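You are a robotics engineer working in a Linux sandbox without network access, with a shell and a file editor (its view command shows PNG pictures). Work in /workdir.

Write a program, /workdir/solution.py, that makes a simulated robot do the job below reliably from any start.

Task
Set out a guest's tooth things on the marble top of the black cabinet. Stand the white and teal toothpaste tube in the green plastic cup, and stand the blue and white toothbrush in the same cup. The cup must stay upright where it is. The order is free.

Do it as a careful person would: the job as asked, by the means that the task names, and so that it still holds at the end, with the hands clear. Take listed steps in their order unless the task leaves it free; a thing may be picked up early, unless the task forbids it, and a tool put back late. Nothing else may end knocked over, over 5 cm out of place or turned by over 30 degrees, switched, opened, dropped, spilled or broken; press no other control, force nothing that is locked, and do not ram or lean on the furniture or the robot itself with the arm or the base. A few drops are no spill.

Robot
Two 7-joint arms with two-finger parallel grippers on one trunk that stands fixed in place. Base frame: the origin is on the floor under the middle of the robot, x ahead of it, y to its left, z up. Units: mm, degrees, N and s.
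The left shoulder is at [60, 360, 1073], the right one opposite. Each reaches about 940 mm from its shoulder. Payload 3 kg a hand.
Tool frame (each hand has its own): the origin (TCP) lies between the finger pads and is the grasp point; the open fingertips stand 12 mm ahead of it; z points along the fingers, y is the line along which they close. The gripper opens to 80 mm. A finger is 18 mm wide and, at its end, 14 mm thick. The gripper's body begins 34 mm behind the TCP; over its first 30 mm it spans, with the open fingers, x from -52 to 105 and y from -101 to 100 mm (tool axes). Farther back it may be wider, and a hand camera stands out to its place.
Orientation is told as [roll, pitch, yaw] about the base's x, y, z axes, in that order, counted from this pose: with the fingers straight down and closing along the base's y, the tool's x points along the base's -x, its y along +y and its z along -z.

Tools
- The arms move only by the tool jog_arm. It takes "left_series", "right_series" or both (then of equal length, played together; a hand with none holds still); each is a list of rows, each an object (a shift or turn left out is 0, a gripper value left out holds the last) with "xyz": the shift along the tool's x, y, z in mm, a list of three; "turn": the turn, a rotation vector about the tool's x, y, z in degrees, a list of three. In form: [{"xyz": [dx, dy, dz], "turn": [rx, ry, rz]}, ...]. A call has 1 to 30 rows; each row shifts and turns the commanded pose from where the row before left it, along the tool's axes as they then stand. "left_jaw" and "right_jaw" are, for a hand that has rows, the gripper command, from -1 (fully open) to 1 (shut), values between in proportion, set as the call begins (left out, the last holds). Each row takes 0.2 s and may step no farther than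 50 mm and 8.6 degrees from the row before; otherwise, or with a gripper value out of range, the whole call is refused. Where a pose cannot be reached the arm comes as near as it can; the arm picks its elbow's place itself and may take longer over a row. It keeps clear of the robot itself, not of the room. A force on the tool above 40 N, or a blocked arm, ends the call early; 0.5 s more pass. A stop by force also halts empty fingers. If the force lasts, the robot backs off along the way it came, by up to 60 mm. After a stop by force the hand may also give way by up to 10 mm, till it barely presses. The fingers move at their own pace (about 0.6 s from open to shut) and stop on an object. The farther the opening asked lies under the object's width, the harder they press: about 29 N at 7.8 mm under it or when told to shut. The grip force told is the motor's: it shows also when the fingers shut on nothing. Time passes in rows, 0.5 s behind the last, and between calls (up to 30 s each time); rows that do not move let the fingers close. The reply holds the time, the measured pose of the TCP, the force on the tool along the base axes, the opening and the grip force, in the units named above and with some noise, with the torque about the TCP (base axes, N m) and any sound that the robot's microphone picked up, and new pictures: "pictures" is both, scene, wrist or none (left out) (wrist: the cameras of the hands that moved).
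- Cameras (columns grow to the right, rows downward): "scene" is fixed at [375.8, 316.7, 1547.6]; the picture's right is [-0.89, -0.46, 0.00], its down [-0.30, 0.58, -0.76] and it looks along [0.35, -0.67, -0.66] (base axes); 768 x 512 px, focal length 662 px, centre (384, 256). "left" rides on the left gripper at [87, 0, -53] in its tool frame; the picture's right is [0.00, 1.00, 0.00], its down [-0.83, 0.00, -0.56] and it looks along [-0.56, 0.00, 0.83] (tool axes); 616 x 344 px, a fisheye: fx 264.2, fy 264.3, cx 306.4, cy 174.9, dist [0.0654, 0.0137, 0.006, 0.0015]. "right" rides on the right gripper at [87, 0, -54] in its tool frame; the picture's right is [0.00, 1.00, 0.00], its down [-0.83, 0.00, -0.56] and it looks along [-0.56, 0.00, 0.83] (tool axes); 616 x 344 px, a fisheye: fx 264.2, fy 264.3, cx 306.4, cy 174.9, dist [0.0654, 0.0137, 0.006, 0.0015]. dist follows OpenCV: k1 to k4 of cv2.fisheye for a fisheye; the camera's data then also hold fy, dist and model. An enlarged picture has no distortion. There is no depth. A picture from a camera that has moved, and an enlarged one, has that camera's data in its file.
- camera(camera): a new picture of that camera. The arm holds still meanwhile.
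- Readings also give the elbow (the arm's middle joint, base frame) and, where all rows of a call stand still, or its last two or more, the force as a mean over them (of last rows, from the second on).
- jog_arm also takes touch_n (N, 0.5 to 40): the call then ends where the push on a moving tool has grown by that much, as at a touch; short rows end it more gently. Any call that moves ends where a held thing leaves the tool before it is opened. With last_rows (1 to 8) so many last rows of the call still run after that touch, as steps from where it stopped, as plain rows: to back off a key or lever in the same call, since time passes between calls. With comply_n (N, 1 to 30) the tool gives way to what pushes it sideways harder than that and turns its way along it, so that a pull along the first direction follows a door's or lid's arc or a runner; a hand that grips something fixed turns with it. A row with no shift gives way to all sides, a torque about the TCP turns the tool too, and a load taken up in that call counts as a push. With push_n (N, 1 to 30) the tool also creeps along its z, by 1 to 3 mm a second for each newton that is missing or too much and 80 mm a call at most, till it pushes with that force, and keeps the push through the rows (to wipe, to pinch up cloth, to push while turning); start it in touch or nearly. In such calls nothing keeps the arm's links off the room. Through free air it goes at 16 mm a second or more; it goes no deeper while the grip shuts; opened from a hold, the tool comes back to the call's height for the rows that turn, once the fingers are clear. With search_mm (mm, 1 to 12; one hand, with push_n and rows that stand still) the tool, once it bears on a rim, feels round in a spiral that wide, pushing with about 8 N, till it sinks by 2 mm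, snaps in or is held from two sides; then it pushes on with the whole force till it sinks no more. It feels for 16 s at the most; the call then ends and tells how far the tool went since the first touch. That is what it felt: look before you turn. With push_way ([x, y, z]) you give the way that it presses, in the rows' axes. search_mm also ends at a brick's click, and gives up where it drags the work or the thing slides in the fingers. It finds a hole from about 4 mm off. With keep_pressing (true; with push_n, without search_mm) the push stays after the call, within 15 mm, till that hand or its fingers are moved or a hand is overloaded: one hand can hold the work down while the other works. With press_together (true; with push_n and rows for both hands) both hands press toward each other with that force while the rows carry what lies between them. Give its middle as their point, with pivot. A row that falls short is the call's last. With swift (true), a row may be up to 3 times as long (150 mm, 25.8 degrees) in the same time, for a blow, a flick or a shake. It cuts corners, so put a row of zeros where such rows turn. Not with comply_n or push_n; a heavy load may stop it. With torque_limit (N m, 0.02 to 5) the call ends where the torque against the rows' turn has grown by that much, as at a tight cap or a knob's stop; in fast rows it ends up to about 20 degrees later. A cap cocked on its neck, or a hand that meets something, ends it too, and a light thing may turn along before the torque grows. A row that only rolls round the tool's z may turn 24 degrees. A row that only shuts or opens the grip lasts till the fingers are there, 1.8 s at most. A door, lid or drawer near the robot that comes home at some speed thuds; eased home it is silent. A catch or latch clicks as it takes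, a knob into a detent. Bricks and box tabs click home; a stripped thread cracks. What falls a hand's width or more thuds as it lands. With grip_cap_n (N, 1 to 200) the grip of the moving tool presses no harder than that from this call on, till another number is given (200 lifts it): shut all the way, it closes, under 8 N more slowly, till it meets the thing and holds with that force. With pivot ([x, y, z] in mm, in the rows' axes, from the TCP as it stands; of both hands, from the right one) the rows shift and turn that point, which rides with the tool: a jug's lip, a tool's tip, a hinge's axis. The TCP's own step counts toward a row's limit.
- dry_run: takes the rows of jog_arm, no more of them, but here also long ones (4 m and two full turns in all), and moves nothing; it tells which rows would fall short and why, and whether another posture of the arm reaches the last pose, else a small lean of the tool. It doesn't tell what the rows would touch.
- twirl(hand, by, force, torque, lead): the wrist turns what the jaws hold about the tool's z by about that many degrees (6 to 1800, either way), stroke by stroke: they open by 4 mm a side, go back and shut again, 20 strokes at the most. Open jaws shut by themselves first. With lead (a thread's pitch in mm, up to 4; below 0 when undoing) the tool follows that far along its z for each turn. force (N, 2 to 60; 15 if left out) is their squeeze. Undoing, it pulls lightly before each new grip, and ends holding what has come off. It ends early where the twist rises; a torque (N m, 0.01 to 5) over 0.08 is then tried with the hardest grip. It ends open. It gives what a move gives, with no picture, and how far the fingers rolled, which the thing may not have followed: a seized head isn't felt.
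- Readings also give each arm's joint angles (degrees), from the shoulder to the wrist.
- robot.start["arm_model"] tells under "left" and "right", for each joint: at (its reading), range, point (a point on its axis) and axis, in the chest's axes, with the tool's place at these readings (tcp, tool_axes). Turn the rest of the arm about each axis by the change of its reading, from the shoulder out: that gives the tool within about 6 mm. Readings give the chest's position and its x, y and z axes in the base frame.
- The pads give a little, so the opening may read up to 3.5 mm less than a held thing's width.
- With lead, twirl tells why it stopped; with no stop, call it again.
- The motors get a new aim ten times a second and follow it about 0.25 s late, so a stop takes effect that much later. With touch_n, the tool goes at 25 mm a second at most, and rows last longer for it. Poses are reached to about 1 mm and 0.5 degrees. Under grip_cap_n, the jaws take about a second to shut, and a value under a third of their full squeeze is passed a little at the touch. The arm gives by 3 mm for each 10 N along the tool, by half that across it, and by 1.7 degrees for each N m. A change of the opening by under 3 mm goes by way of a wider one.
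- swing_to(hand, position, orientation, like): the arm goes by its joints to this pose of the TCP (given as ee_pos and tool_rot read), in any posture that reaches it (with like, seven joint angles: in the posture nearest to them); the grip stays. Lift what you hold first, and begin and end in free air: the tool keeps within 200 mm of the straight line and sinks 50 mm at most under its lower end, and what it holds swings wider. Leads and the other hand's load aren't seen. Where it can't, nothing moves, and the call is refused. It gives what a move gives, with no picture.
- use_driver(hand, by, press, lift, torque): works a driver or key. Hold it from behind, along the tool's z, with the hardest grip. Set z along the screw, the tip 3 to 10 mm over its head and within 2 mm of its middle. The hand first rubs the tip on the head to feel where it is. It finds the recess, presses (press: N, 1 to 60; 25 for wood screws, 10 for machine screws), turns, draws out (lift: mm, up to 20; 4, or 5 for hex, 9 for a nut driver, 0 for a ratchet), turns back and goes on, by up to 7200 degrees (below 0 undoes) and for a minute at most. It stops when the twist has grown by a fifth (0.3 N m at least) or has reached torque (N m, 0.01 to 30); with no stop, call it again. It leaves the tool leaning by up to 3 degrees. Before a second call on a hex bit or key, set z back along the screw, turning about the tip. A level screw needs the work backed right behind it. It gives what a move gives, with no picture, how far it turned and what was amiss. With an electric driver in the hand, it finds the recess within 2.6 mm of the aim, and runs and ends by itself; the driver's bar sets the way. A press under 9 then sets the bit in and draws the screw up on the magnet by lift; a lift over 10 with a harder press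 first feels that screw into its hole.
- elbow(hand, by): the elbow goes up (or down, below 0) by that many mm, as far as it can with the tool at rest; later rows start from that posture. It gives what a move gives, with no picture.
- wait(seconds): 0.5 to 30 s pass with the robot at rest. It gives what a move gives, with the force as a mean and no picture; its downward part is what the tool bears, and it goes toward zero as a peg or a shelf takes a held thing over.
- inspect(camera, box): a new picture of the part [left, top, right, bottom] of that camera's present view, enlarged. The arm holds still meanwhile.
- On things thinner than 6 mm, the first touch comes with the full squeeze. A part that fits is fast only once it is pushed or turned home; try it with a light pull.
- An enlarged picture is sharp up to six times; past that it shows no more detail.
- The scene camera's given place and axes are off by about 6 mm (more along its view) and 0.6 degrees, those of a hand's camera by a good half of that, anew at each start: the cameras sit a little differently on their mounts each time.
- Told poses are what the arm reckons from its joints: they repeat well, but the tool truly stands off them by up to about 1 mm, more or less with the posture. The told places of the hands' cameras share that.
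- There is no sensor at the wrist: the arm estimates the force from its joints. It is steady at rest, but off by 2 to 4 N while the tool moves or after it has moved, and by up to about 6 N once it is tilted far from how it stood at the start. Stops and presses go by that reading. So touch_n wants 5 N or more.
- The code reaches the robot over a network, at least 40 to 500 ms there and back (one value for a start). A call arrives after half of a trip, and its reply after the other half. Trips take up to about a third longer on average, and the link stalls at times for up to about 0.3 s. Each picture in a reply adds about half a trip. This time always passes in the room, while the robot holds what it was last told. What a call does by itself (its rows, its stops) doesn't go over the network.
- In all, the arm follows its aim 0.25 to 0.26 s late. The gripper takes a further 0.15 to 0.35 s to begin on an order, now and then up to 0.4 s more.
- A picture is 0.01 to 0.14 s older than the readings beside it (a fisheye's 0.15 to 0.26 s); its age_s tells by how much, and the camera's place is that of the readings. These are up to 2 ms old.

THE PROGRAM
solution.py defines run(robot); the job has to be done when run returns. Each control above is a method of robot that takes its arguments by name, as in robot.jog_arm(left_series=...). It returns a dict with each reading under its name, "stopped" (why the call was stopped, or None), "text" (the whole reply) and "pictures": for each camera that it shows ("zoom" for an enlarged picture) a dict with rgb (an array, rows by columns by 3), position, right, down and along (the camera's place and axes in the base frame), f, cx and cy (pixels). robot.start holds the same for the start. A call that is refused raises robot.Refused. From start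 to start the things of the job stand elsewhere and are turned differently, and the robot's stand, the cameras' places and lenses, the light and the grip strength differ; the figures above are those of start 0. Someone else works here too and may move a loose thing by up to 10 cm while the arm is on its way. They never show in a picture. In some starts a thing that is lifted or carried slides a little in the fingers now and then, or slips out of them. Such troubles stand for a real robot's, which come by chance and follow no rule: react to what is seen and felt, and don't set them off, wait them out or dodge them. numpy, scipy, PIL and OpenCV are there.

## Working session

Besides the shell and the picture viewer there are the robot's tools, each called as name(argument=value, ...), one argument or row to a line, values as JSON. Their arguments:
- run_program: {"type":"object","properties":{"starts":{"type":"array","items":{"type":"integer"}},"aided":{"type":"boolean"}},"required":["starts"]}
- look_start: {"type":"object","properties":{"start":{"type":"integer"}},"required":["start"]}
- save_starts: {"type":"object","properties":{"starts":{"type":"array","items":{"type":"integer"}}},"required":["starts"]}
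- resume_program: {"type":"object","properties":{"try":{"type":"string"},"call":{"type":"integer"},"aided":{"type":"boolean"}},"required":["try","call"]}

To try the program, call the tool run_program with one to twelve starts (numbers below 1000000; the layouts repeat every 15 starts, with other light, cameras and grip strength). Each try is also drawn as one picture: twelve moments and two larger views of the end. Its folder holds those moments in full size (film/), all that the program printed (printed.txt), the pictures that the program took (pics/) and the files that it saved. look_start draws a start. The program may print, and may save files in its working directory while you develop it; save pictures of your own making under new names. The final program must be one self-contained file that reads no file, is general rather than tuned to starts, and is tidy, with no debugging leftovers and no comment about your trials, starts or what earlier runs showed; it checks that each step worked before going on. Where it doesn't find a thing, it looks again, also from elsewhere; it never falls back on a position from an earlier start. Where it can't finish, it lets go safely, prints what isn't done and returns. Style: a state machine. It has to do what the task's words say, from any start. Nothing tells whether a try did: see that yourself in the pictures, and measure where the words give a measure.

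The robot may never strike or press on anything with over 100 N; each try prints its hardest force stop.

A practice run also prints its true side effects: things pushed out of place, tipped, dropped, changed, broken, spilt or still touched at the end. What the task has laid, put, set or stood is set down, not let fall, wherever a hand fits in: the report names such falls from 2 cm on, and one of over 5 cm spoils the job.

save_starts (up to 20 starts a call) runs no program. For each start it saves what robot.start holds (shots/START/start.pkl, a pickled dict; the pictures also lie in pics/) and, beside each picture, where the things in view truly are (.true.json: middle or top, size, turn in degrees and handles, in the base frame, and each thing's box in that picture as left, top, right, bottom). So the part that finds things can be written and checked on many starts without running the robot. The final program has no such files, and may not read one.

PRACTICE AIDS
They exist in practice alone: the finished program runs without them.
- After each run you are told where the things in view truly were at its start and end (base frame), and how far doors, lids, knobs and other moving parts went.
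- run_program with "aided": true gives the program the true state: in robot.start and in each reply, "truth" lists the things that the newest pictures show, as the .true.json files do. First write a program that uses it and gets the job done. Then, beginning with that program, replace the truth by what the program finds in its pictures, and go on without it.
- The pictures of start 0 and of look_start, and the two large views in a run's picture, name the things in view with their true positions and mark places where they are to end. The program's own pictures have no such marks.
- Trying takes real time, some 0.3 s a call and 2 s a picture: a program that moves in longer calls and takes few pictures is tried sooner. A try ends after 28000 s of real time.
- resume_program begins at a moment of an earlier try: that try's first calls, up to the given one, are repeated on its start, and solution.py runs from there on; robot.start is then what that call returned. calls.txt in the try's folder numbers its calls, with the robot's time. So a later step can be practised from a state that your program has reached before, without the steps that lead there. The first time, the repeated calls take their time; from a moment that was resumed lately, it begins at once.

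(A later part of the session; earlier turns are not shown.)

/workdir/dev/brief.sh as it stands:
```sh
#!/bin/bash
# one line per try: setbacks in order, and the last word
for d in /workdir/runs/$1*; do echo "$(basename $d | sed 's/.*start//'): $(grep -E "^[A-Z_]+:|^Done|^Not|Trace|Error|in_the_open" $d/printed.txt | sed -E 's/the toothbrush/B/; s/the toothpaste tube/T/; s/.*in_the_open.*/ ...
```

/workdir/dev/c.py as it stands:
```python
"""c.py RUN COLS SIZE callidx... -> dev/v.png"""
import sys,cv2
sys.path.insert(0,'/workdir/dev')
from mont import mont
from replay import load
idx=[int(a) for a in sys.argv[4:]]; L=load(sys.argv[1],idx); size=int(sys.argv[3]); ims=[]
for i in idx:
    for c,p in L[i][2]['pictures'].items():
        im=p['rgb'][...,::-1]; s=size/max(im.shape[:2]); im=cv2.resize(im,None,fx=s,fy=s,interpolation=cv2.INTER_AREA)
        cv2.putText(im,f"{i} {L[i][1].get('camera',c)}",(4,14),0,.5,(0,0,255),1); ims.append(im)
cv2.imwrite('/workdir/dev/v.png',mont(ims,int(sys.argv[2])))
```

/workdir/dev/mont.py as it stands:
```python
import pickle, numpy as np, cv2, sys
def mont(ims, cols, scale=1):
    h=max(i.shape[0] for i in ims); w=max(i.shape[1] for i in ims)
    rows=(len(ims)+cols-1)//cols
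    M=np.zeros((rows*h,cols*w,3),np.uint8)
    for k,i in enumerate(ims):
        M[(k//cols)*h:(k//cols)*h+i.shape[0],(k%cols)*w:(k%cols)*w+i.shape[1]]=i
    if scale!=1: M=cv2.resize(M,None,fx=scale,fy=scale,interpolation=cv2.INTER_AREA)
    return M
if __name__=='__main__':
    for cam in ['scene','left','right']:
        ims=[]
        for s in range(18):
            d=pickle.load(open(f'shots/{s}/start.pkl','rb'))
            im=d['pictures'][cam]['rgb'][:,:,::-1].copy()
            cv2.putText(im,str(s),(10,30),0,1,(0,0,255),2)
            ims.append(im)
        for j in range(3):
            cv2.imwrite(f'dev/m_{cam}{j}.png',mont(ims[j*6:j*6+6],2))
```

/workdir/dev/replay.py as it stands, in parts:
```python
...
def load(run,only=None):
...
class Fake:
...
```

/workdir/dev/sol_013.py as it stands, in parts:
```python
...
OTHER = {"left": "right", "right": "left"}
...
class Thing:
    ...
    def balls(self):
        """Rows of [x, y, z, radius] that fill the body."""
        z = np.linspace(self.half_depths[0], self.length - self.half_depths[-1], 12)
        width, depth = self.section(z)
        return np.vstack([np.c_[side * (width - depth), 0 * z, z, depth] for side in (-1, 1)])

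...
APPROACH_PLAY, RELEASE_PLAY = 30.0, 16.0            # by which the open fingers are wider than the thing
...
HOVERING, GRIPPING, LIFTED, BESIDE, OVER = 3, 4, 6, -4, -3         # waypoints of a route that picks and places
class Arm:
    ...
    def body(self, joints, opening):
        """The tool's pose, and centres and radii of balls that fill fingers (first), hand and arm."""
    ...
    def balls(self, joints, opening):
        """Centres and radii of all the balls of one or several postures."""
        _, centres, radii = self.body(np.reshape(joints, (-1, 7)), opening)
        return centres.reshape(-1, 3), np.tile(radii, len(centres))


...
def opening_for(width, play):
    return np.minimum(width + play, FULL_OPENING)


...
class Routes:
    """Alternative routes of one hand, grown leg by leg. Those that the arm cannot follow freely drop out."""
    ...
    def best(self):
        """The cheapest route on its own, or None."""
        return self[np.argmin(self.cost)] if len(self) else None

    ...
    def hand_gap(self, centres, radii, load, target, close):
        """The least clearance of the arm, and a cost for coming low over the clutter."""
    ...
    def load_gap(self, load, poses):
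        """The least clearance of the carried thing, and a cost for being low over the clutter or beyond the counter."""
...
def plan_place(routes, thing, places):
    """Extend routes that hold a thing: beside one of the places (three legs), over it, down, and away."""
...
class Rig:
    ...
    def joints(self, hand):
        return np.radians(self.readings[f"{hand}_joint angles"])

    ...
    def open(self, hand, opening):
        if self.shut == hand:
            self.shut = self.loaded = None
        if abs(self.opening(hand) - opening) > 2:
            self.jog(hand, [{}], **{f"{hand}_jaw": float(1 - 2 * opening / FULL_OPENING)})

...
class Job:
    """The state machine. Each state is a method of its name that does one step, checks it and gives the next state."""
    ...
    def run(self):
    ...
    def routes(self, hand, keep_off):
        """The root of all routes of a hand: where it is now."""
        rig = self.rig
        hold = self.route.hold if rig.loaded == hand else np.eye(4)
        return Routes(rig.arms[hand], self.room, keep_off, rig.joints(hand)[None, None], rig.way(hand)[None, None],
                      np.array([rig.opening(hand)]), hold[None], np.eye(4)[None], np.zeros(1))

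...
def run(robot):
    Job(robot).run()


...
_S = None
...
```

run_program(
  starts=[212,216,217,218,219,220,221,222,223,224,225,226],
  aided=true,
)

```text
start 212: the program ran to its end; ended at 194 s after 139 calls; force stops 0; side effects: none; picture: runs/013_start212/film.png
truly, at the start (base frame, mm): toothpaste tube middle [652.0, -104.0, 942.0], turned -56.0 degrees; beaker top [833.0, -47.0, 864.0], turned 18.0 degrees; toothbrush middle [656.0, 461.0, 868.0], turned 78.0 degrees; plastic cup middle [833.0, -47.0, 910.0], turned 18.0 degrees; sponge middle [920.0, -220.0, 876.0]
truly, at the end (base frame, mm): toothpaste tube middle [833.0, -52.0, 946.0], turned -12.0 degrees; toothbrush middle [836.0, -26.0, 959.0], turned -66.0 degrees; plastic cup middle [833.0, -47.0, 910.0], turned 18.0 degrees; sponge middle [920.0, -220.0, 876.0]; bud vase middle [1080.0, -200.0, 935.0], turned -90.0 degrees; bathroom spray trigger middle [1187.0, -56.0, 1085.0], turned to -0.0 degrees (shut 0.0, open 20.0); squeegee middle [970.0, 200.0, 872.0], turned -90.0 degrees; soap dispenser pump middle [1100.0, -420.0, 1018.0], slid to -0.0 (shut 0.0, open 13.0)
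truly, parts that move: soap dispenser pump slides from 0 (shut) to 13 (open) mm: -0 at the start, -0 to -0 on the way, -0 at the end; bathroom spray trigger turns from 0 (shut) to 20 (open) degrees: -0 at the start, -0 to -0 on the way, -0 at the end; top left drawer slides from 0 (shut) to 420 (open) mm: -0 at the start, -0 to -0 on the way, -0 at the end; middle left drawer slides from 0 (shut) to 420 (open) mm: 0 at the start, 0 to 0 on the way, 0 at the end; glass spray trigger turns from 0 (shut) to 20 (open) degrees: -0 at the start, -0 to -0 on the way, -0 at the end

start 216: the program ran to its end; ended at 179 s after 105 calls; force stops 0; side effects: none; picture: runs/013_start216/film.png
truly, at the start (base frame, mm): toothpaste tube middle [546.0, -221.0, 942.0], turned -70.0 degrees; beaker top [596.0, -77.0, 864.0], turned -86.0 degrees; toothbrush middle [677.0, 137.0, 868.0], turned 45.0 degrees; plastic cup middle [596.0, -77.0, 910.0], turned -86.0 degrees; squeegee middle [870.0, 150.0, 872.0], turned -90.0 degrees; sponge middle [820.0, -270.0, 876.0]; microfibre cloth middle [911.0, 509.0, 863.0], its own corners [[745.0, 679.0, 863.0], [743.0, 355.0, 863.0], [1066.0, 347.0, 865.0], [1068.0, 670.0, 863.0]], 100% lying open
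truly, at the end (base frame, mm): toothpaste tube middle [599.0, -83.0, 946.0], turned 0.0 degrees; beaker top [596.0, -77.0, 864.0], turned -86.0 degrees; toothbrush middle [619.0, -66.0, 952.0], turned -20.0 degrees; plastic cup middle [596.0, -77.0, 910.0], turned -86.0 degrees; sponge middle [820.0, -270.0, 876.0]
truly, parts that move: top left drawer slides from 0 (shut) to 420 (open) mm: -0 at the start, -0 to -0 on the way, -0 at the end

start 217: the program ran to its end; ended at 218 s after 147 calls; force stops 0; side effects: none; picture: runs/013_start217/film.png
truly, at the start (base frame, mm): toothpaste tube middle [626.0, -85.0, 942.0], turned -119.0 degrees; beaker top [777.0, -34.0, 864.0], turned -164.0 degrees; toothbrush middle [528.0, 142.0, 868.0], turned -57.0 degrees; plastic cup middle [777.0, -34.0, 910.0], turned -164.0 degrees; sponge middle [820.0, -220.0, 876.0]; squeegee middle [870.0, 200.0, 872.0], turned -90.0 degrees
truly, at the end (base frame, mm): toothpaste tube middle [779.0, -40.0, 946.0], turned 180.0 degrees; beaker top [777.0, -34.0, 864.0], turned -164.0 degrees; toothbrush middle [777.0, -22.0, 959.0], turned -90.0 degrees; plastic cup middle [777.0, -34.0, 910.0], turned -164.0 degrees; sponge middle [820.0, -220.0, 876.0]; bud vase middle [980.0, -200.0, 935.0], turned -90.0 degrees; bathroom spray trigger middle [1087.0, -56.0, 1085.0], turned to -0.0 degrees (shut 0.0, open 20.0); soap dispenser pump middle [1000.0, -420.0, 1018.0], slid to -0.0 (shut 0.0, open 13.0); bathroom spray middle [1100.0, -90.0, 995.0], turned -70.0 degrees; squeegee middle [870.0, 200.0, 872.0], turned -90.0 degrees; glass spray trigger middle [1079.0, 90.0, 1085.0], turned to -0.0 degrees (shut 0.0, open 20.0); lid middle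 [1110.0, -310.0, 1061.0], turned -90.0 degrees
truly, parts that move: bathroom spray trigger turns from 0 (shut) to 20 (open) degrees: -0 at the start, -0 to -0 on the way, -0 at the end; soap dispenser pump slides from 0 (shut) to 13 (open) mm: -0 at the start, -0 to -0 on the way, -0 at the end; left cupboard door turns from 0 (shut) to 105 (open) degrees: 0 at the start, 0 to 0 on the way, 0 at the end; glass spray trigger turns from 0 (shut) to 20 (open) degrees: -0 at the start, -0 to -0 on the way, -0 at the end

start 218: the program ran to its end; ended at 315 s after 221 calls; force stops 0; side effects: none; picture: runs/013_start218/film.png
truly, at the start (base frame, mm): toothpaste tube middle [605.0, -262.0, 942.0], turned 27.0 degrees; beaker top [817.0, -135.0, 864.0], turned -171.0 degrees; toothbrush middle [606.0, -41.0, 868.0], turned 6.0 degrees; plastic cup middle [817.0, -135.0, 910.0], turned -171.0 degrees; squeegee middle [920.0, 150.0, 872.0], turned -90.0 degrees
truly, at the end (base frame, mm): toothpaste tube middle [819.0, -141.0, 946.0], turned 0.0 degrees; beaker top [817.0, -135.0, 864.0], turned -171.0 degrees; toothbrush middle [816.0, -103.0, 957.0], turned 68.0 degrees; plastic cup middle [817.0, -135.0, 910.0], turned -171.0 degrees; sponge middle [870.0, -270.0, 876.0]; bud vase middle [1030.0, -250.0, 935.0], turned -90.0 degrees; soap dispenser pump middle [1050.0, -470.0, 1018.0], slid to -0.0 (shut 0.0, open 13.0); squeegee middle [920.0, 150.0, 872.0], turned -90.0 degrees; bathroom spray trigger middle [1137.0, -106.0, 1085.0], turned to -0.0 degrees (shut 0.0, open 20.0); glass spray trigger middle [1129.0, 40.0, 1085.0], turned to -0.0 degrees (shut 0.0, open 20.0); lid middle [1160.0, -360.0, 1061.0], turned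 -90.0 degrees
truly, parts that move: soap dispenser pump slides from 0 (shut) to 13 (open) mm: -0 at the start, -0 to -0 on the way, -0 at the end; bathroom spray trigger turns from 0 (shut) to 20 (open) degrees: -0 at the start, -0 to -0 on the way, -0 at the end; glass spray trigger turns from 0 (shut) to 20 (open) degrees: -0 at the start, -0 to -0 on the way, -0 at the end; left cupboard door turns from 0 (shut) to 105 (open) degrees: 0 at the start, 0 to 0 on the way, 0 at the end

start 219: the program ran to its end; ended at 255 s after 181 calls; force stops 0; side effects: none; picture: runs/013_start219/film.png
truly, at the start (base frame, mm): toothpaste tube middle [858.0, -428.0, 942.0], turned -12.0 degrees; beaker top [642.0, -97.0, 864.0], turned -123.0 degrees; toothbrush middle [721.0, 263.0, 868.0], turned -153.0 degrees; plastic cup middle [642.0, -97.0, 910.0], turned -123.0 degrees
truly, at the end (base frame, mm): toothpaste tube middle [641.0, -103.0, 946.0], turned 0.0 degrees; toothbrush middle [641.0, -77.0, 959.0], turned -70.0 degrees; plastic cup middle [642.0, -97.0, 910.0], turned -123.0 degrees; sponge middle [920.0, -270.0, 876.0]
truly, parts that move: soap dispenser pump slides from 0 (shut) to 13 (open) mm: -0 at the start, -0 to -0 on the way, -0 at the end; top right drawer slides from 0 (shut) to 420 (open) mm: 0 at the start, 0 to 0 on the way, 0 at the end; top left drawer slides from 0 (shut) to 420 (open) mm: -0 at the start, -0 to -0 on the way, -0 at the end; left cupboard door turns from 0 (shut) to 105 (open) degrees: 0 at the start, 0 to 0 on the way, 0 at the end

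start 220: the program ran to its end; ended at 247 s after 195 calls; force stops 0; side effects: none; picture: runs/013_start220/film.png
truly, at the start (base frame, mm): toothpaste tube middle [625.0, -250.0, 942.0], turned -124.0 degrees; beaker top [722.0, -154.0, 864.0], turned -22.0 degrees; toothbrush middle [558.0, 30.0, 868.0], turned -115.0 degrees; plastic cup middle [722.0, -154.0, 910.0], turned -22.0 degrees; sponge middle [820.0, -270.0, 876.0]
truly, at the end (base frame, mm): toothpaste tube middle [726.0, -161.0, 946.0], turned -180.0 degrees; beaker top [722.0, -154.0, 864.0], turned -22.0 degrees; toothbrush middle [722.0, -143.0, 959.0], turned -91.0 degrees; plastic cup middle [722.0, -154.0, 910.0], turned -22.0 degrees; sponge middle [820.0, -270.0, 876.0]; bathroom spray trigger middle [1087.0, -106.0, 1085.0], turned to -0.0 degrees (shut 0.0, open 20.0); glass spray trigger middle [1079.0, 40.0, 1085.0], turned to -0.0 degrees (shut 0.0, open 20.0)
truly, parts that move: soap dispenser pump slides from 0 (shut) to 13 (open) mm: -0 at the start, -0 to -0 on the way, -0 at the end; bathroom spray trigger turns from 0 (shut) to 20 (open) degrees: -0 at the start, -0 to -0 on the way, -0 at the end; glass spray trigger turns from 0 (shut) to 20 (open) degrees: -0 at the start, -0 to -0 on the way, -0 at the end; right cupboard door turns from 0 (shut) to 105 (open) degrees: 0 at the start, 0 to 0 on the way, 0 at the end; left cupboard door turns from 0 (shut) to 105 (open) degrees: 0 at the start, 0 to 0 on the way, 0 at the end

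start 221: the program ran to its end; ended at 166 s after 139 calls; force stops 0; side effects: none; picture: runs/013_start221/film.png
truly, at the start (base frame, mm): toothpaste tube middle [849.0, -358.0, 942.0], turned -5.0 degrees; beaker top [719.0, -241.0, 864.0], turned 123.0 degrees; toothbrush middle [665.0, 362.0, 868.0], turned -53.0 degrees; plastic cup middle [719.0, -241.0, 910.0], turned 123.0 degrees; sponge middle [870.0, -220.0, 876.0]
truly, at the end (base frame, mm): toothpaste tube middle [722.0, -246.0, 946.0], turned 0.0 degrees; beaker top [719.0, -241.0, 864.0], turned 123.0 degrees; toothbrush middle [741.0, -227.0, 953.0], turned -14.0 degrees; plastic cup middle [719.0, -241.0, 910.0], turned 123.0 degrees; sponge middle [870.0, -220.0, 876.0]; bud vase middle [1030.0, -200.0, 935.0], turned -90.0 degrees
truly, parts that move: soap dispenser pump slides from 0 (shut) to 13 (open) mm: -0 at the start, -0 to -0 on the way, -0 at the end; top right drawer slides from 0 (shut) to 420 (open) mm: 0 at the start, 0 to 0 on the way, 0 at the end; bathroom spray trigger turns from 0 (shut) to 20 (open) degrees: -0 at the start, -0 to -0 on the way, -0 at the end; glass spray trigger turns from 0 (shut) to 20 (open) degrees: -0 at the start, -0 to -0 on the way, -0 at the end; top left drawer slides from 0 (shut) to 420 (open) mm: -0 at the start, -0 to -0 on the way, -0 at the end

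start 222: the program ran to its end; ended at 186 s after 142 calls; force stops 0; side effects: none; picture: runs/013_start222/film.png
truly, at the start (base frame, mm): toothpaste tube middle [617.0, -345.0, 942.0], turned -177.0 degrees; beaker top [523.0, 147.0, 864.0], turned 144.0 degrees; toothbrush middle [654.0, 358.0, 868.0], turned -38.0 degrees; plastic cup middle [523.0, 147.0, 910.0], turned 144.0 degrees; sponge middle [820.0, -270.0, 876.0]
truly, at the end (base frame, mm): toothpaste tube middle [526.0, 143.0, 946.0], turned 176.0 degrees; beaker top [523.0, 149.0, 864.0], turned 143.0 degrees; toothbrush middle [497.0, 158.0, 952.0], turned -156.0 degrees; plastic cup middle [523.0, 149.0, 910.0], turned 143.0 degrees
truly, parts that move: soap dispenser pump slides from 0 (shut) to 13 (open) mm: -0 at the start, -0 to -0 on the way, -0 at the end; top right drawer slides from 0 (shut) to 420 (open) mm: 0 at the start, 0 to 0 on the way, 0 at the end; top left drawer slides from 0 (shut) to 420 (open) mm: -0 at the start, -0 to -0 on the way, -0 at the end; middle left drawer slides from 0 (shut) to 420 (open) mm: 0 at the start, 0 to 0 on the way, 0 at the end; glass spray trigger turns from 0 (shut) to 20 (open) degrees: -0 at the start, -0 to -0 on the way, -0 at the end

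start 223: the program ran to its end; ended at 155 s after 102 calls; force stops 0; side effects: none; picture: runs/013_start223/film.png
truly, at the start (base frame, mm): toothpaste tube middle [711.0, -350.0, 942.0], turned 64.0 degrees; beaker top [561.0, -194.0, 864.0], turned -169.0 degrees; toothbrush middle [730.0, -55.0, 868.0], turned -174.0 degrees; plastic cup middle [561.0, -194.0, 910.0], turned -169.0 degrees; squeegee middle [920.0, 150.0, 872.0], turned -90.0 degrees
truly, at the end (base frame, mm): toothpaste tube middle [562.0, -200.0, 946.0], turned 0.0 degrees; beaker top [561.0, -194.0, 864.0], turned -169.0 degrees; toothbrush middle [566.0, -162.0, 958.0], turned 70.0 degrees; plastic cup middle [561.0, -194.0, 910.0], turned -169.0 degrees
truly, parts that move: soap dispenser pump slides from 0 (shut) to 13 (open) mm: -0 at the start, -0 to -0 on the way, -0 at the end; top right drawer slides from 0 (shut) to 420 (open) mm: 0 at the start, 0 to 0 on the way, 0 at the end; right cupboard door turns from 0 (shut) to 105 (open) degrees: 0 at the start, 0 to 0 on the way, 0 at the end

start 224: the program ran to its end; ended at 122 s after 103 calls; force stops 0; side effects: none; picture: runs/013_start224/film.png
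truly, at the start (base frame, mm): toothpaste tube middle [672.0, -113.0, 942.0], turned -36.0 degrees; beaker top [688.0, 56.0, 864.0], turned -146.0 degrees; toothbrush middle [712.0, 409.0, 868.0], turned -76.0 degrees; plastic cup middle [688.0, 56.0, 910.0], turned -146.0 degrees; sponge middle [920.0, -220.0, 876.0]
truly, at the end (base frame, mm): toothpaste tube middle [688.0, 50.0, 946.0], turned 0.0 degrees; beaker top [688.0, 56.0, 864.0], turned -146.0 degrees; toothbrush middle [689.0, 68.0, 959.0], turned -79.0 degrees; plastic cup middle [688.0, 56.0, 910.0], turned -146.0 degrees; sponge middle [920.0, -220.0, 876.0]
truly, parts that move: top left drawer slides from 0 (shut) to 420 (open) mm: -0 at the start, -0 to -0 on the way, -0 at the end; middle left drawer slides from 0 (shut) to 420 (open) mm: 0 at the start, 0 to 0 on the way, 0 at the end

start 225: the program ran to its end; ended at 143 s after 105 calls; force stops 0; side effects: none; picture: runs/013_start225/film.png
truly, at the start (base frame, mm): toothpaste tube middle [788.0, -465.0, 942.0], turned 84.0 degrees; beaker top [706.0, -224.0, 864.0], turned -86.0 degrees; toothbrush middle [716.0, -82.0, 868.0], turned -140.0 degrees; plastic cup middle [706.0, -224.0, 910.0], turned -86.0 degrees
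truly, at the end (base frame, mm): toothpaste tube middle [705.0, -230.0, 946.0], turned 180.0 degrees; beaker top [706.0, -224.0, 864.0], turned -86.0 degrees; toothbrush middle [705.0, -212.0, 959.0], turned -97.0 degrees; plastic cup middle [706.0, -224.0, 910.0], turned -86.0 degrees; sponge middle [870.0, -270.0, 876.0]
truly, parts that move: soap dispenser pump slides from 0 (shut) to 13 (open) mm: -0 at the start, -0 to -0 on the way, -0 at the end; top right drawer slides from 0 (shut) to 420 (open) mm: 0 at the start, 0 to 0 on the way, 0 at the end; right cupboard door turns from 0 (shut) to 105 (open) degrees: 0 at the start, 0 to 0 on the way, 0 at the end; bathroom spray trigger turns from 0 (shut) to 20 (open) degrees: -0 at the start, -0 to -0 on the way, -0 at the end

start 226: the program ran to its end; ended at 176 s after 126 calls; force stops 0; side effects: none; picture: runs/013_start226/film.png
truly, at the start (base frame, mm): toothpaste tube middle [685.0, -358.0, 942.0], turned -134.0 degrees; beaker top [586.0, -26.0, 864.0], turned 152.0 degrees; toothbrush middle [687.0, 388.0, 868.0], turned 99.0 degrees; plastic cup middle [586.0, -26.0, 910.0], turned 152.0 degrees; sponge middle [870.0, -170.0, 876.0]
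truly, at the end (base frame, mm): toothpaste tube middle [589.0, -31.0, 946.0], turned -180.0 degrees; beaker top [586.0, -26.0, 864.0], turned 152.0 degrees; toothbrush middle [588.0, -9.0, 959.0], turned -75.0 degrees; plastic cup middle [586.0, -26.0, 910.0], turned 152.0 degrees
truly, parts that move: soap dispenser pump slides from 0 (shut) to 13 (open) mm: -0 at the start, -0 to -0 on the way, -0 at the end; top right drawer slides from 0 (shut) to 420 (open) mm: 0 at the start, 0 to 0 on the way, 0 at the end; top left drawer slides from 0 (shut) to 420 (open) mm: -0 at the start, -0 to -0 on the way, -0 at the end; middle left drawer slides from 0 (shut) to 420 (open) mm: 0 at the start, 0 to 0 on the way, 0 at the end; left cupboard door turns from 0 (shut) to 105 (open) degrees: 0 at the start, 0 to 0 on the way, 0 at the end
```

```bash
cd /workdir && dev/brief.sh 013
```

```text
212: CARRY: empty|Done|
216: Done|
217: CARRY: empty|Done|
218: CARRY: empty|CARRY: empty|CARRY: empty|Done|
219: CARRY: empty|CARRY: empty|Done|
220: CARRY: empty|CARRY: empty|APPROACH: B moved|Done|
221: CARRY: empty|Done|
222: CARRY: empty|AIM: B does not go into the cup as it is held|Done|
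223: Done|
224: Done|
225: Done|
226: GRIP: B gone|Done|
```

View /workdir/runs/013_start222/film.png

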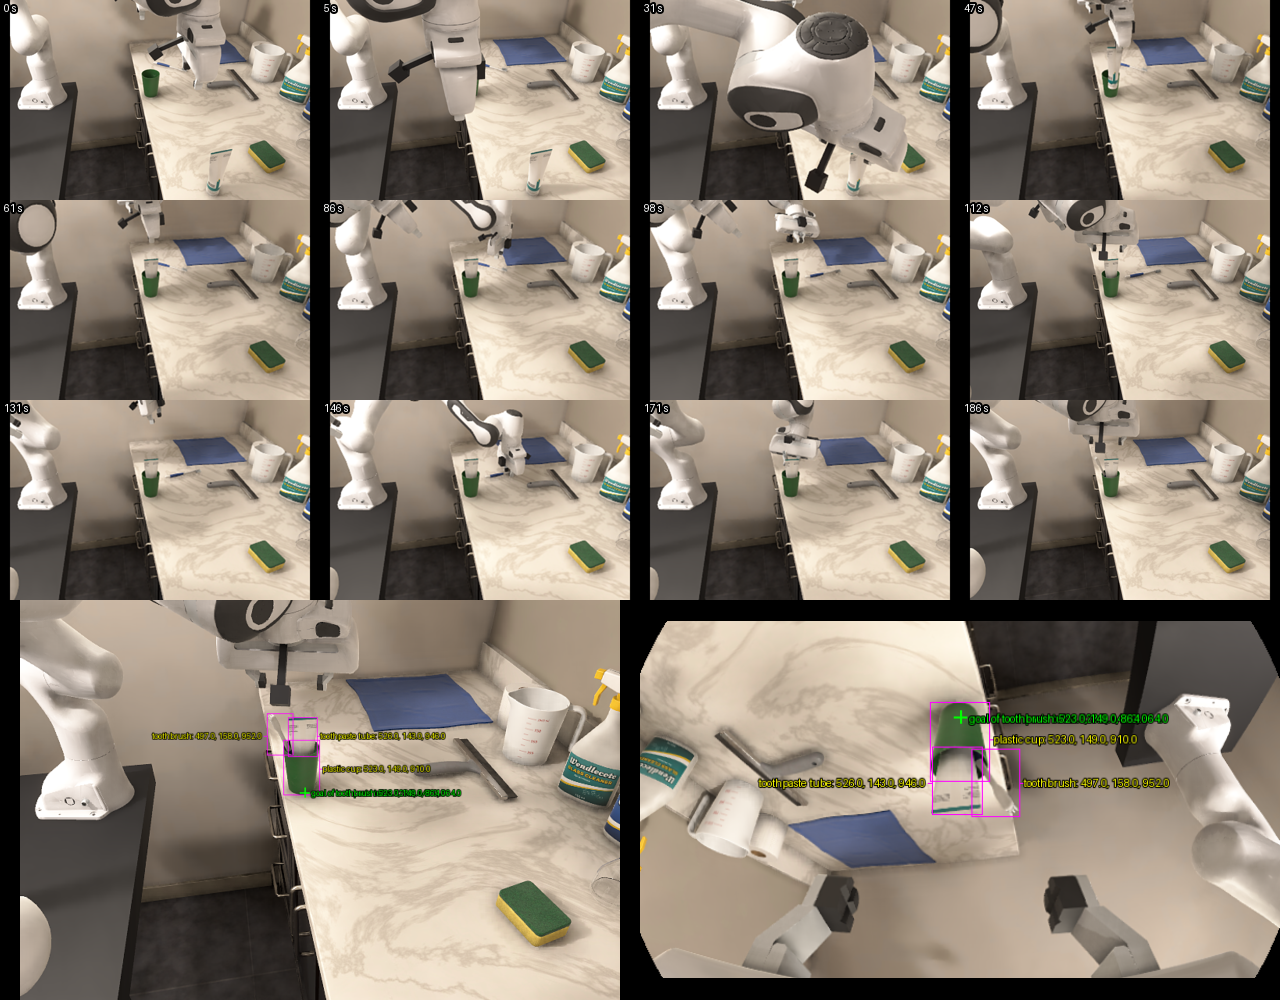

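```bash
cd /workdir && awk '/^CARRY: the fingers/{c++} c>=1' runs/013_start222/printed.txt | grep -v "identify 1v.*cup\|toothpaste tube \[" | cut -c1-190 | head -70; grep -h "left the tool\|o 0\.[0-9] g" runs/01[23]_*/printed.txt | cut -c1-110
```

```text
CARRY: the fingers are empty
RECOVER  #82 t=97.6 cpu=19
    #83 left [587.2, 277.6, 1045.0] o 16.0 g 0.0 F [0.6, 2.1, -4.4]  
    true ([523.0, 147.0, 910.0], 144.0, 0) ([525.0, 140.0, 946.0], -180.0, 0) ([701.0, 271.0, 867.0], 11.0, 96)
CHECK  #85 t=101.6 cpu=19
    KF cup [522.4 147.1 910. ] yaw 135 slope 90.0 | err [-0.6  0.1  0. ] tyaw 144.0 ttilt 0 in cup: ['toothpaste tube']
SEARCH  #92 t=110.7 cpu=21
    #96 identify 1v [0.81/0.14@0 0.78/0.02@0 0.82/0.20@27 0.78/0.13@19 0.74/0.05@-19 0.83/0.21@-5] toothbrush [701.  305.9 865. ] yaw 13 slope 0.0 | err [-0.  34.9 -2. ] tyaw 11.0 ttilt 96
    #97 identify 1v [0.76/0.26@0 0.70/0.04@0 0.75/0.15@44 0.79/0.32@-6 0.70/0.32@-2 0.73/0.09@7] toothbrush [699.8 279.3 865. ] yaw 14 slope 0.0 | err [-1.2  8.3 -2. ] tyaw 11.0 ttilt 96
    #98 identify 1v [0.52/0.66@0 0.51/0.20@0 0.54/0.81@-5 0.48@-1 0.53/0.27@6 0.46@67] toothbrush None | true [701.0, 271.0, 867.0] yaw 11.0 tilt 96
    #99 identify 1v [0.52/0.15@20 0.58/0.19@23 0.45@25 0.20@18 0.11@34 0.20@34] toothbrush None | true [701.0, 271.0, 867.0] yaw 11.0 tilt 96
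CHECK  #99 t=110.7 cpu=22
    KF cup [522.5 146.9 910. ] yaw 135 slope 90.0 | err [-0.5 -0.1  0. ] tyaw 144.0 ttilt 0 in cup: ['toothpaste tube']
LOCATE  #105 t=118.1 cpu=23
    #109 identify 2v [0.71/0.78@0 0.71/0.77@0 0.70/0.11@0 0.70/0.11@0 0.67/0.10@8 0.67/0.10@8] toothbrush [703.2 275.1 865. ] yaw 12 slope 0.0 | err [ 2.2  4.1 -2. ] tyaw 11.0 ttilt 96
PLAN  #109 t=123.8 cpu=25
    left places_in_cup cost 8.1 width 8.0 level 128 grip [   0.   -0. -168.] place [-90.  -0.  90.] watch [-500. -138.  337.]
APPROACH  #112 t=130.9 cpu=27
    #113 left [584.1, 371.1, 1111.3] o 38.2 g 0.0 F [1.1, 0.8, -1.4]  
    #116 fit q 0.44 [0.41, 0.32] n [80, 80] moved 7.1 toothbrush [696.5 272.8 865. ] yaw 12 slope 0.0 | err [-4.5  1.8 -2. ] tyaw 11.0 ttilt 96
GRIP  #117 t=139.6 cpu=27
    #119 left [729.7, 279.8, 872.5] o 38.2 g 0.0 F [0.4, 0.4, -1.3] stopped in row 12 (left hand): the force on the tool changed by as much as was asked; the  
    #121 fit q 0.43 [0.35, 0.36] n [52, 80] moved 1.3 toothbrush [697. 274. 865.] yaw 12 slope 0.0 | err [-4.  3. -2.] tyaw 11.0 ttilt 96
    #122 left [729.7, 279.8, 872.6] o 5.5 g 43.9 F [0.8, 0.5, -1.5]  
CARRY  #122 t=147.1 cpu=28
    true ([523.0, 147.0, 910.0], 144.0, 0) ([525.0, 140.0, 946.0], -180.0, 0) ([519.0, 222.0, 1083.0], 94.0, 80)
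AIM  #124 t=158.6 cpu=28
    #126 fit q 0.73 [0.0, 0.47] n [0, 80] moved 6.6 toothbrush [ 522.3  222.2 1086.7] yaw 90 slope 45.0 | err [3.3 0.2 3.7] tyaw 93.0 ttilt 80
    KF cup [522.4 146.7 910. ] yaw 135 slope 90.0 | err [-0.6 -0.3  0. ] tyaw 144.0 ttilt 0 in cup: ['toothpaste tube']
AIM  #128 t=162.6 cpu=28
    #129 fit q 0.81 [0.81] n [80] moved 4.9 toothbrush [ 524.3  170.1 1069.8] yaw -30 slope 89.8 | err [ 3.3 -0.9 -0.2] tyaw 160.0 ttilt 92
AIM: the toothbrush does not go into the cup as it is held
    KF cup [522.4 146.6 910. ] yaw 135 slope 90.0 | err [-0.6 -0.4  0. ] tyaw 144.0 ttilt 0 in cup: ['toothpaste tube']
SET_ASIDE  #130 t=162.6 cpu=28
    #132 left [524.6, 170.1, 992.6] o 5.9 g 44.0 F [0.1, 0.2, -3.8] stopped in row 7 (left hand): the force on the tool changed by as much as was asked; the c 
RELEASE  #132 t=170.1 cpu=29
    #133 left [524.6, 170.1, 992.6] o 21.8 g 0.0 F [-0.3, 0.7, -4.4]  
    true ([523.0, 149.0, 910.0], 143.0, 0) ([526.0, 143.0, 946.0], 176.0, 0) ([497.0, 158.0, 952.0], -156.0, 91)
CHECK  #135 t=174.5 cpu=29
    KF cup [522.6 148.8 910. ] yaw 135 slope 90.0 | err [-0.4 -0.2  0. ] tyaw 143.0 ttilt 0 in cup: ['toothpaste tube', 'toothbrush']
END  #142 t=185.4 cpu=30
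Done: the toothpaste tube and the toothbrush stand in the cup.
                                                                                                                                                                                              
    #79 left [822.7, 195.3, 1053.3] o 0.0 g 24.5 F [1.4, 3.2, -2.3] stopped in row 30 (left hand): the held th
    #217 left [726.8, 247.0, 880.9] o 0.0 g 17.8 F [-1.1, 0.5, 0.5] stopped in row 3 (left hand): the held thi
    #81 left [791.3, 369.4, 980.6] o 0.0 g 24.2 F [0.7, 2.1, -1.1] stopped in row 18 (left hand): the held thi
    #85 left [696.3, 101.1, 931.5] o 0.0 g 27.5 F [-0.7, 1.4, 1.2] stopped in row 10 (left hand): the held thi
    #44 right [752.3, -178.8, 1118.0] o 0.0 g 20.7 F [-1.1, -2.5, -0.4] stopped in row 12 (right hand): the he
    #82 right [761.3, -190.3, 1118.9] o 0.0 g 20.7 F [-0.5, -1.0, -2.2] stopped in row 6 (right hand): the hel
    #159 left [728.4, -36.6, 915.0] o 0.0 g 20.8 F [2.3, 0.7, -3.9] stopped in row 7 (left hand): the held thi
    #83 left [697.5, 184.8, 968.0] o 0.0 g 26.8 F [2.5, -0.8, -1.4] stopped in row 10 (left hand): the held th
    #123 left [700.2, 175.3, 964.5] o 0.0 g 27.2 F [2.2, 0.0, -0.3] stopped in row 9 (left hand): the held thi
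    #46 right [663.7, -231.7, 1078.5] o 0.0 g 15.5 F [1.8, -1.1, 1.9] stopped in row 9 (right hand): the held 
    #85 right [666.3, -238.2, 1073.0] o 0.0 g 15.7 F [1.7, -0.5, 1.2] stopped in row 7 (right hand): the held 
    #45 right [778.2, -295.9, 1117.2] o 0.0 g 30.4 F [-2.5, -0.4, -0.4] stopped in row 7 (right hand): the hel
    #82 left [587.3, 278.3, 1045.1] o 0.0 g 33.9 F [0.4, 2.8, -4.1] stopped in row 17 (left hand): the held th
```

```bash
cd /workdir && cat > dev/r222.py <<'EOF'
import sys,io,contextlib,pickle; sys.path.insert(0,'/workdir/dev')
from replay import *
L=load('013_start222')
exec(open('/workdir/dev/sol_013.py').read())
_b=Job.bring_over; _play=Routes.play; V=[0]
def play(self,goal,**k):
    j,c=_play(self,goal,**k)
    if V[0]: print('      leg',len(c),'->',np.isfinite(c).sum(),'min',np.round((self.cost+c).min(initial=999),1),file=sys.stderr)
    return j,c
Routes.play=play
def bring(self,places):
    with contextlib.redirect_stdout(sys.stderr):
        h=self.hand; R=self.routes(h,self.rig.balls(OTHER[h])); arm=R.arm; j=R.joints[:,0]
        tool,c,r=arm.body(j,opening_for(R.width,RELEASE_PLAY))
        print('BRING',len(_S.log)-1,places.__name__,'joints',np.degrees(j[0]).round(),'slack',np.degrees(np.minimum(j-arm.low,arm.high-j))[0].round(),'way',R.ways[0,0,:3].round(),np.degrees(R.ways[0,0,3:]).round(),'toolz',tool[0,:3,2].round(2))
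        print('    hand gap',R.hand_gap(c,r,self.thing,None,False),'load gap',R.load_gap(self.thing,tool@R.hold),'level',np.linalg.inv(R.hold[0])[:3,3].round(1))
        V[0]=1; rt=plan_place(R,self.thing,places).best(); V[0]=0
        if rt is not None: print('    ->',rt.cost,rt.ways[OVER,:3].round(),np.degrees(rt.ways[OVER,3:]).round())
    return _b(self,places)
Job.bring_over=bring
with contextlib.redirect_stdout(io.StringIO()): run(Fake(L))
EOF
timeout 550 python3 dev/r222.py 2>&1 | tail -42; python3 dev/c.py 013_start222 3 420 120 121 125 126 129 130
```

```text
BRING 47 places_in_cup joints [34. 15.  9. 91. -2. 73. 43.] slack [130.  84. 155.  61. 162. 106.  76.] way [ 538.   69. 1119.] [0. 0. 0.] toolz [-0.  0. -1.]
    hand gap (array([148.83470916]), array([0.])) load gap (array([24.98588765]), array([0.8675904])) level [-5.300e+00  1.000e-01  1.727e+02]
      leg 66 -> 66 min 0.0
      leg 66 -> 42 min 0.9
      leg 42 -> 42 min 0.9
      leg 42 -> 42 min 2.3
      leg 42 -> 42 min 2.4
      leg 42 -> 42 min 2.5
    -> 2.4714542997155795 [ 528.  142. 1151.] [-0. -6.  0.]
BRING 127 places_in_cup joints [-86.   2.  73. 135.  80.  97.  43.] slack [78. 97. 91. 39. 84. 82. 76.] way [ 522.  248. 1106.] [-90.  -0.  90.] toolz [ 0. -1.  0.]
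    hand gap (array([118.56225304]), array([0.])) load gap (array([11.48807982]), array([0.90315351])) level [1.000e-01 4.500e+00 1.265e+02]
      leg 68 -> 68 min 0.5
      leg 68 -> 10 min 3.1
      leg 10 -> 10 min 3.1
      leg 10 -> 10 min 5.7
      leg 10 -> 2 min 11.1
      leg 2 -> 2 min 11.6
    -> 11.565223755244624 [ 525.  170. 1104.] [-39.  22.  60.]
BRING 130 places_in_cup joints [-88. -21.  87. 115.  56. 100.  46.] slack [ 76.  78.  77.  59. 108.  79.  73.] way [ 525.  170. 1104.] [-39.  23.  61.] toolz [-0.36 -0.61 -0.71]
    hand gap (array([28.07623863]), array([0.])) load gap (array([14.70307509]), array([0.85816734])) level [  0.3   0.4 129.3]
      leg 66 -> 66 min 0.5
      leg 66 -> 13 min 2.2
      leg 13 -> 13 min 2.2
      leg 13 -> 13 min 4.6
      leg 13 -> 0 min 999.0
      leg 0 -> 0 min 999.0
BRING 130 places_in_the_open joints [-88. -21.  87. 115.  56. 100.  46.] slack [ 76.  78.  77.  59. 108.  79.  73.] way [ 525.  170. 1104.] [-39.  23.  61.] toolz [-0.36 -0.61 -0.71]
    hand gap (array([28.07623863]), array([0.])) load gap (array([14.70307509]), array([0.85816734])) level [  0.3   0.4 129.3]
      leg 104 -> 104 min 1.2
      leg 104 -> 5 min 4.2
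      leg 5 -> 4 min 7.7
      leg 4 -> 4 min 11.0
      leg 4 -> 0 min 999.0
      leg 0 -> 0 min 999.0
```

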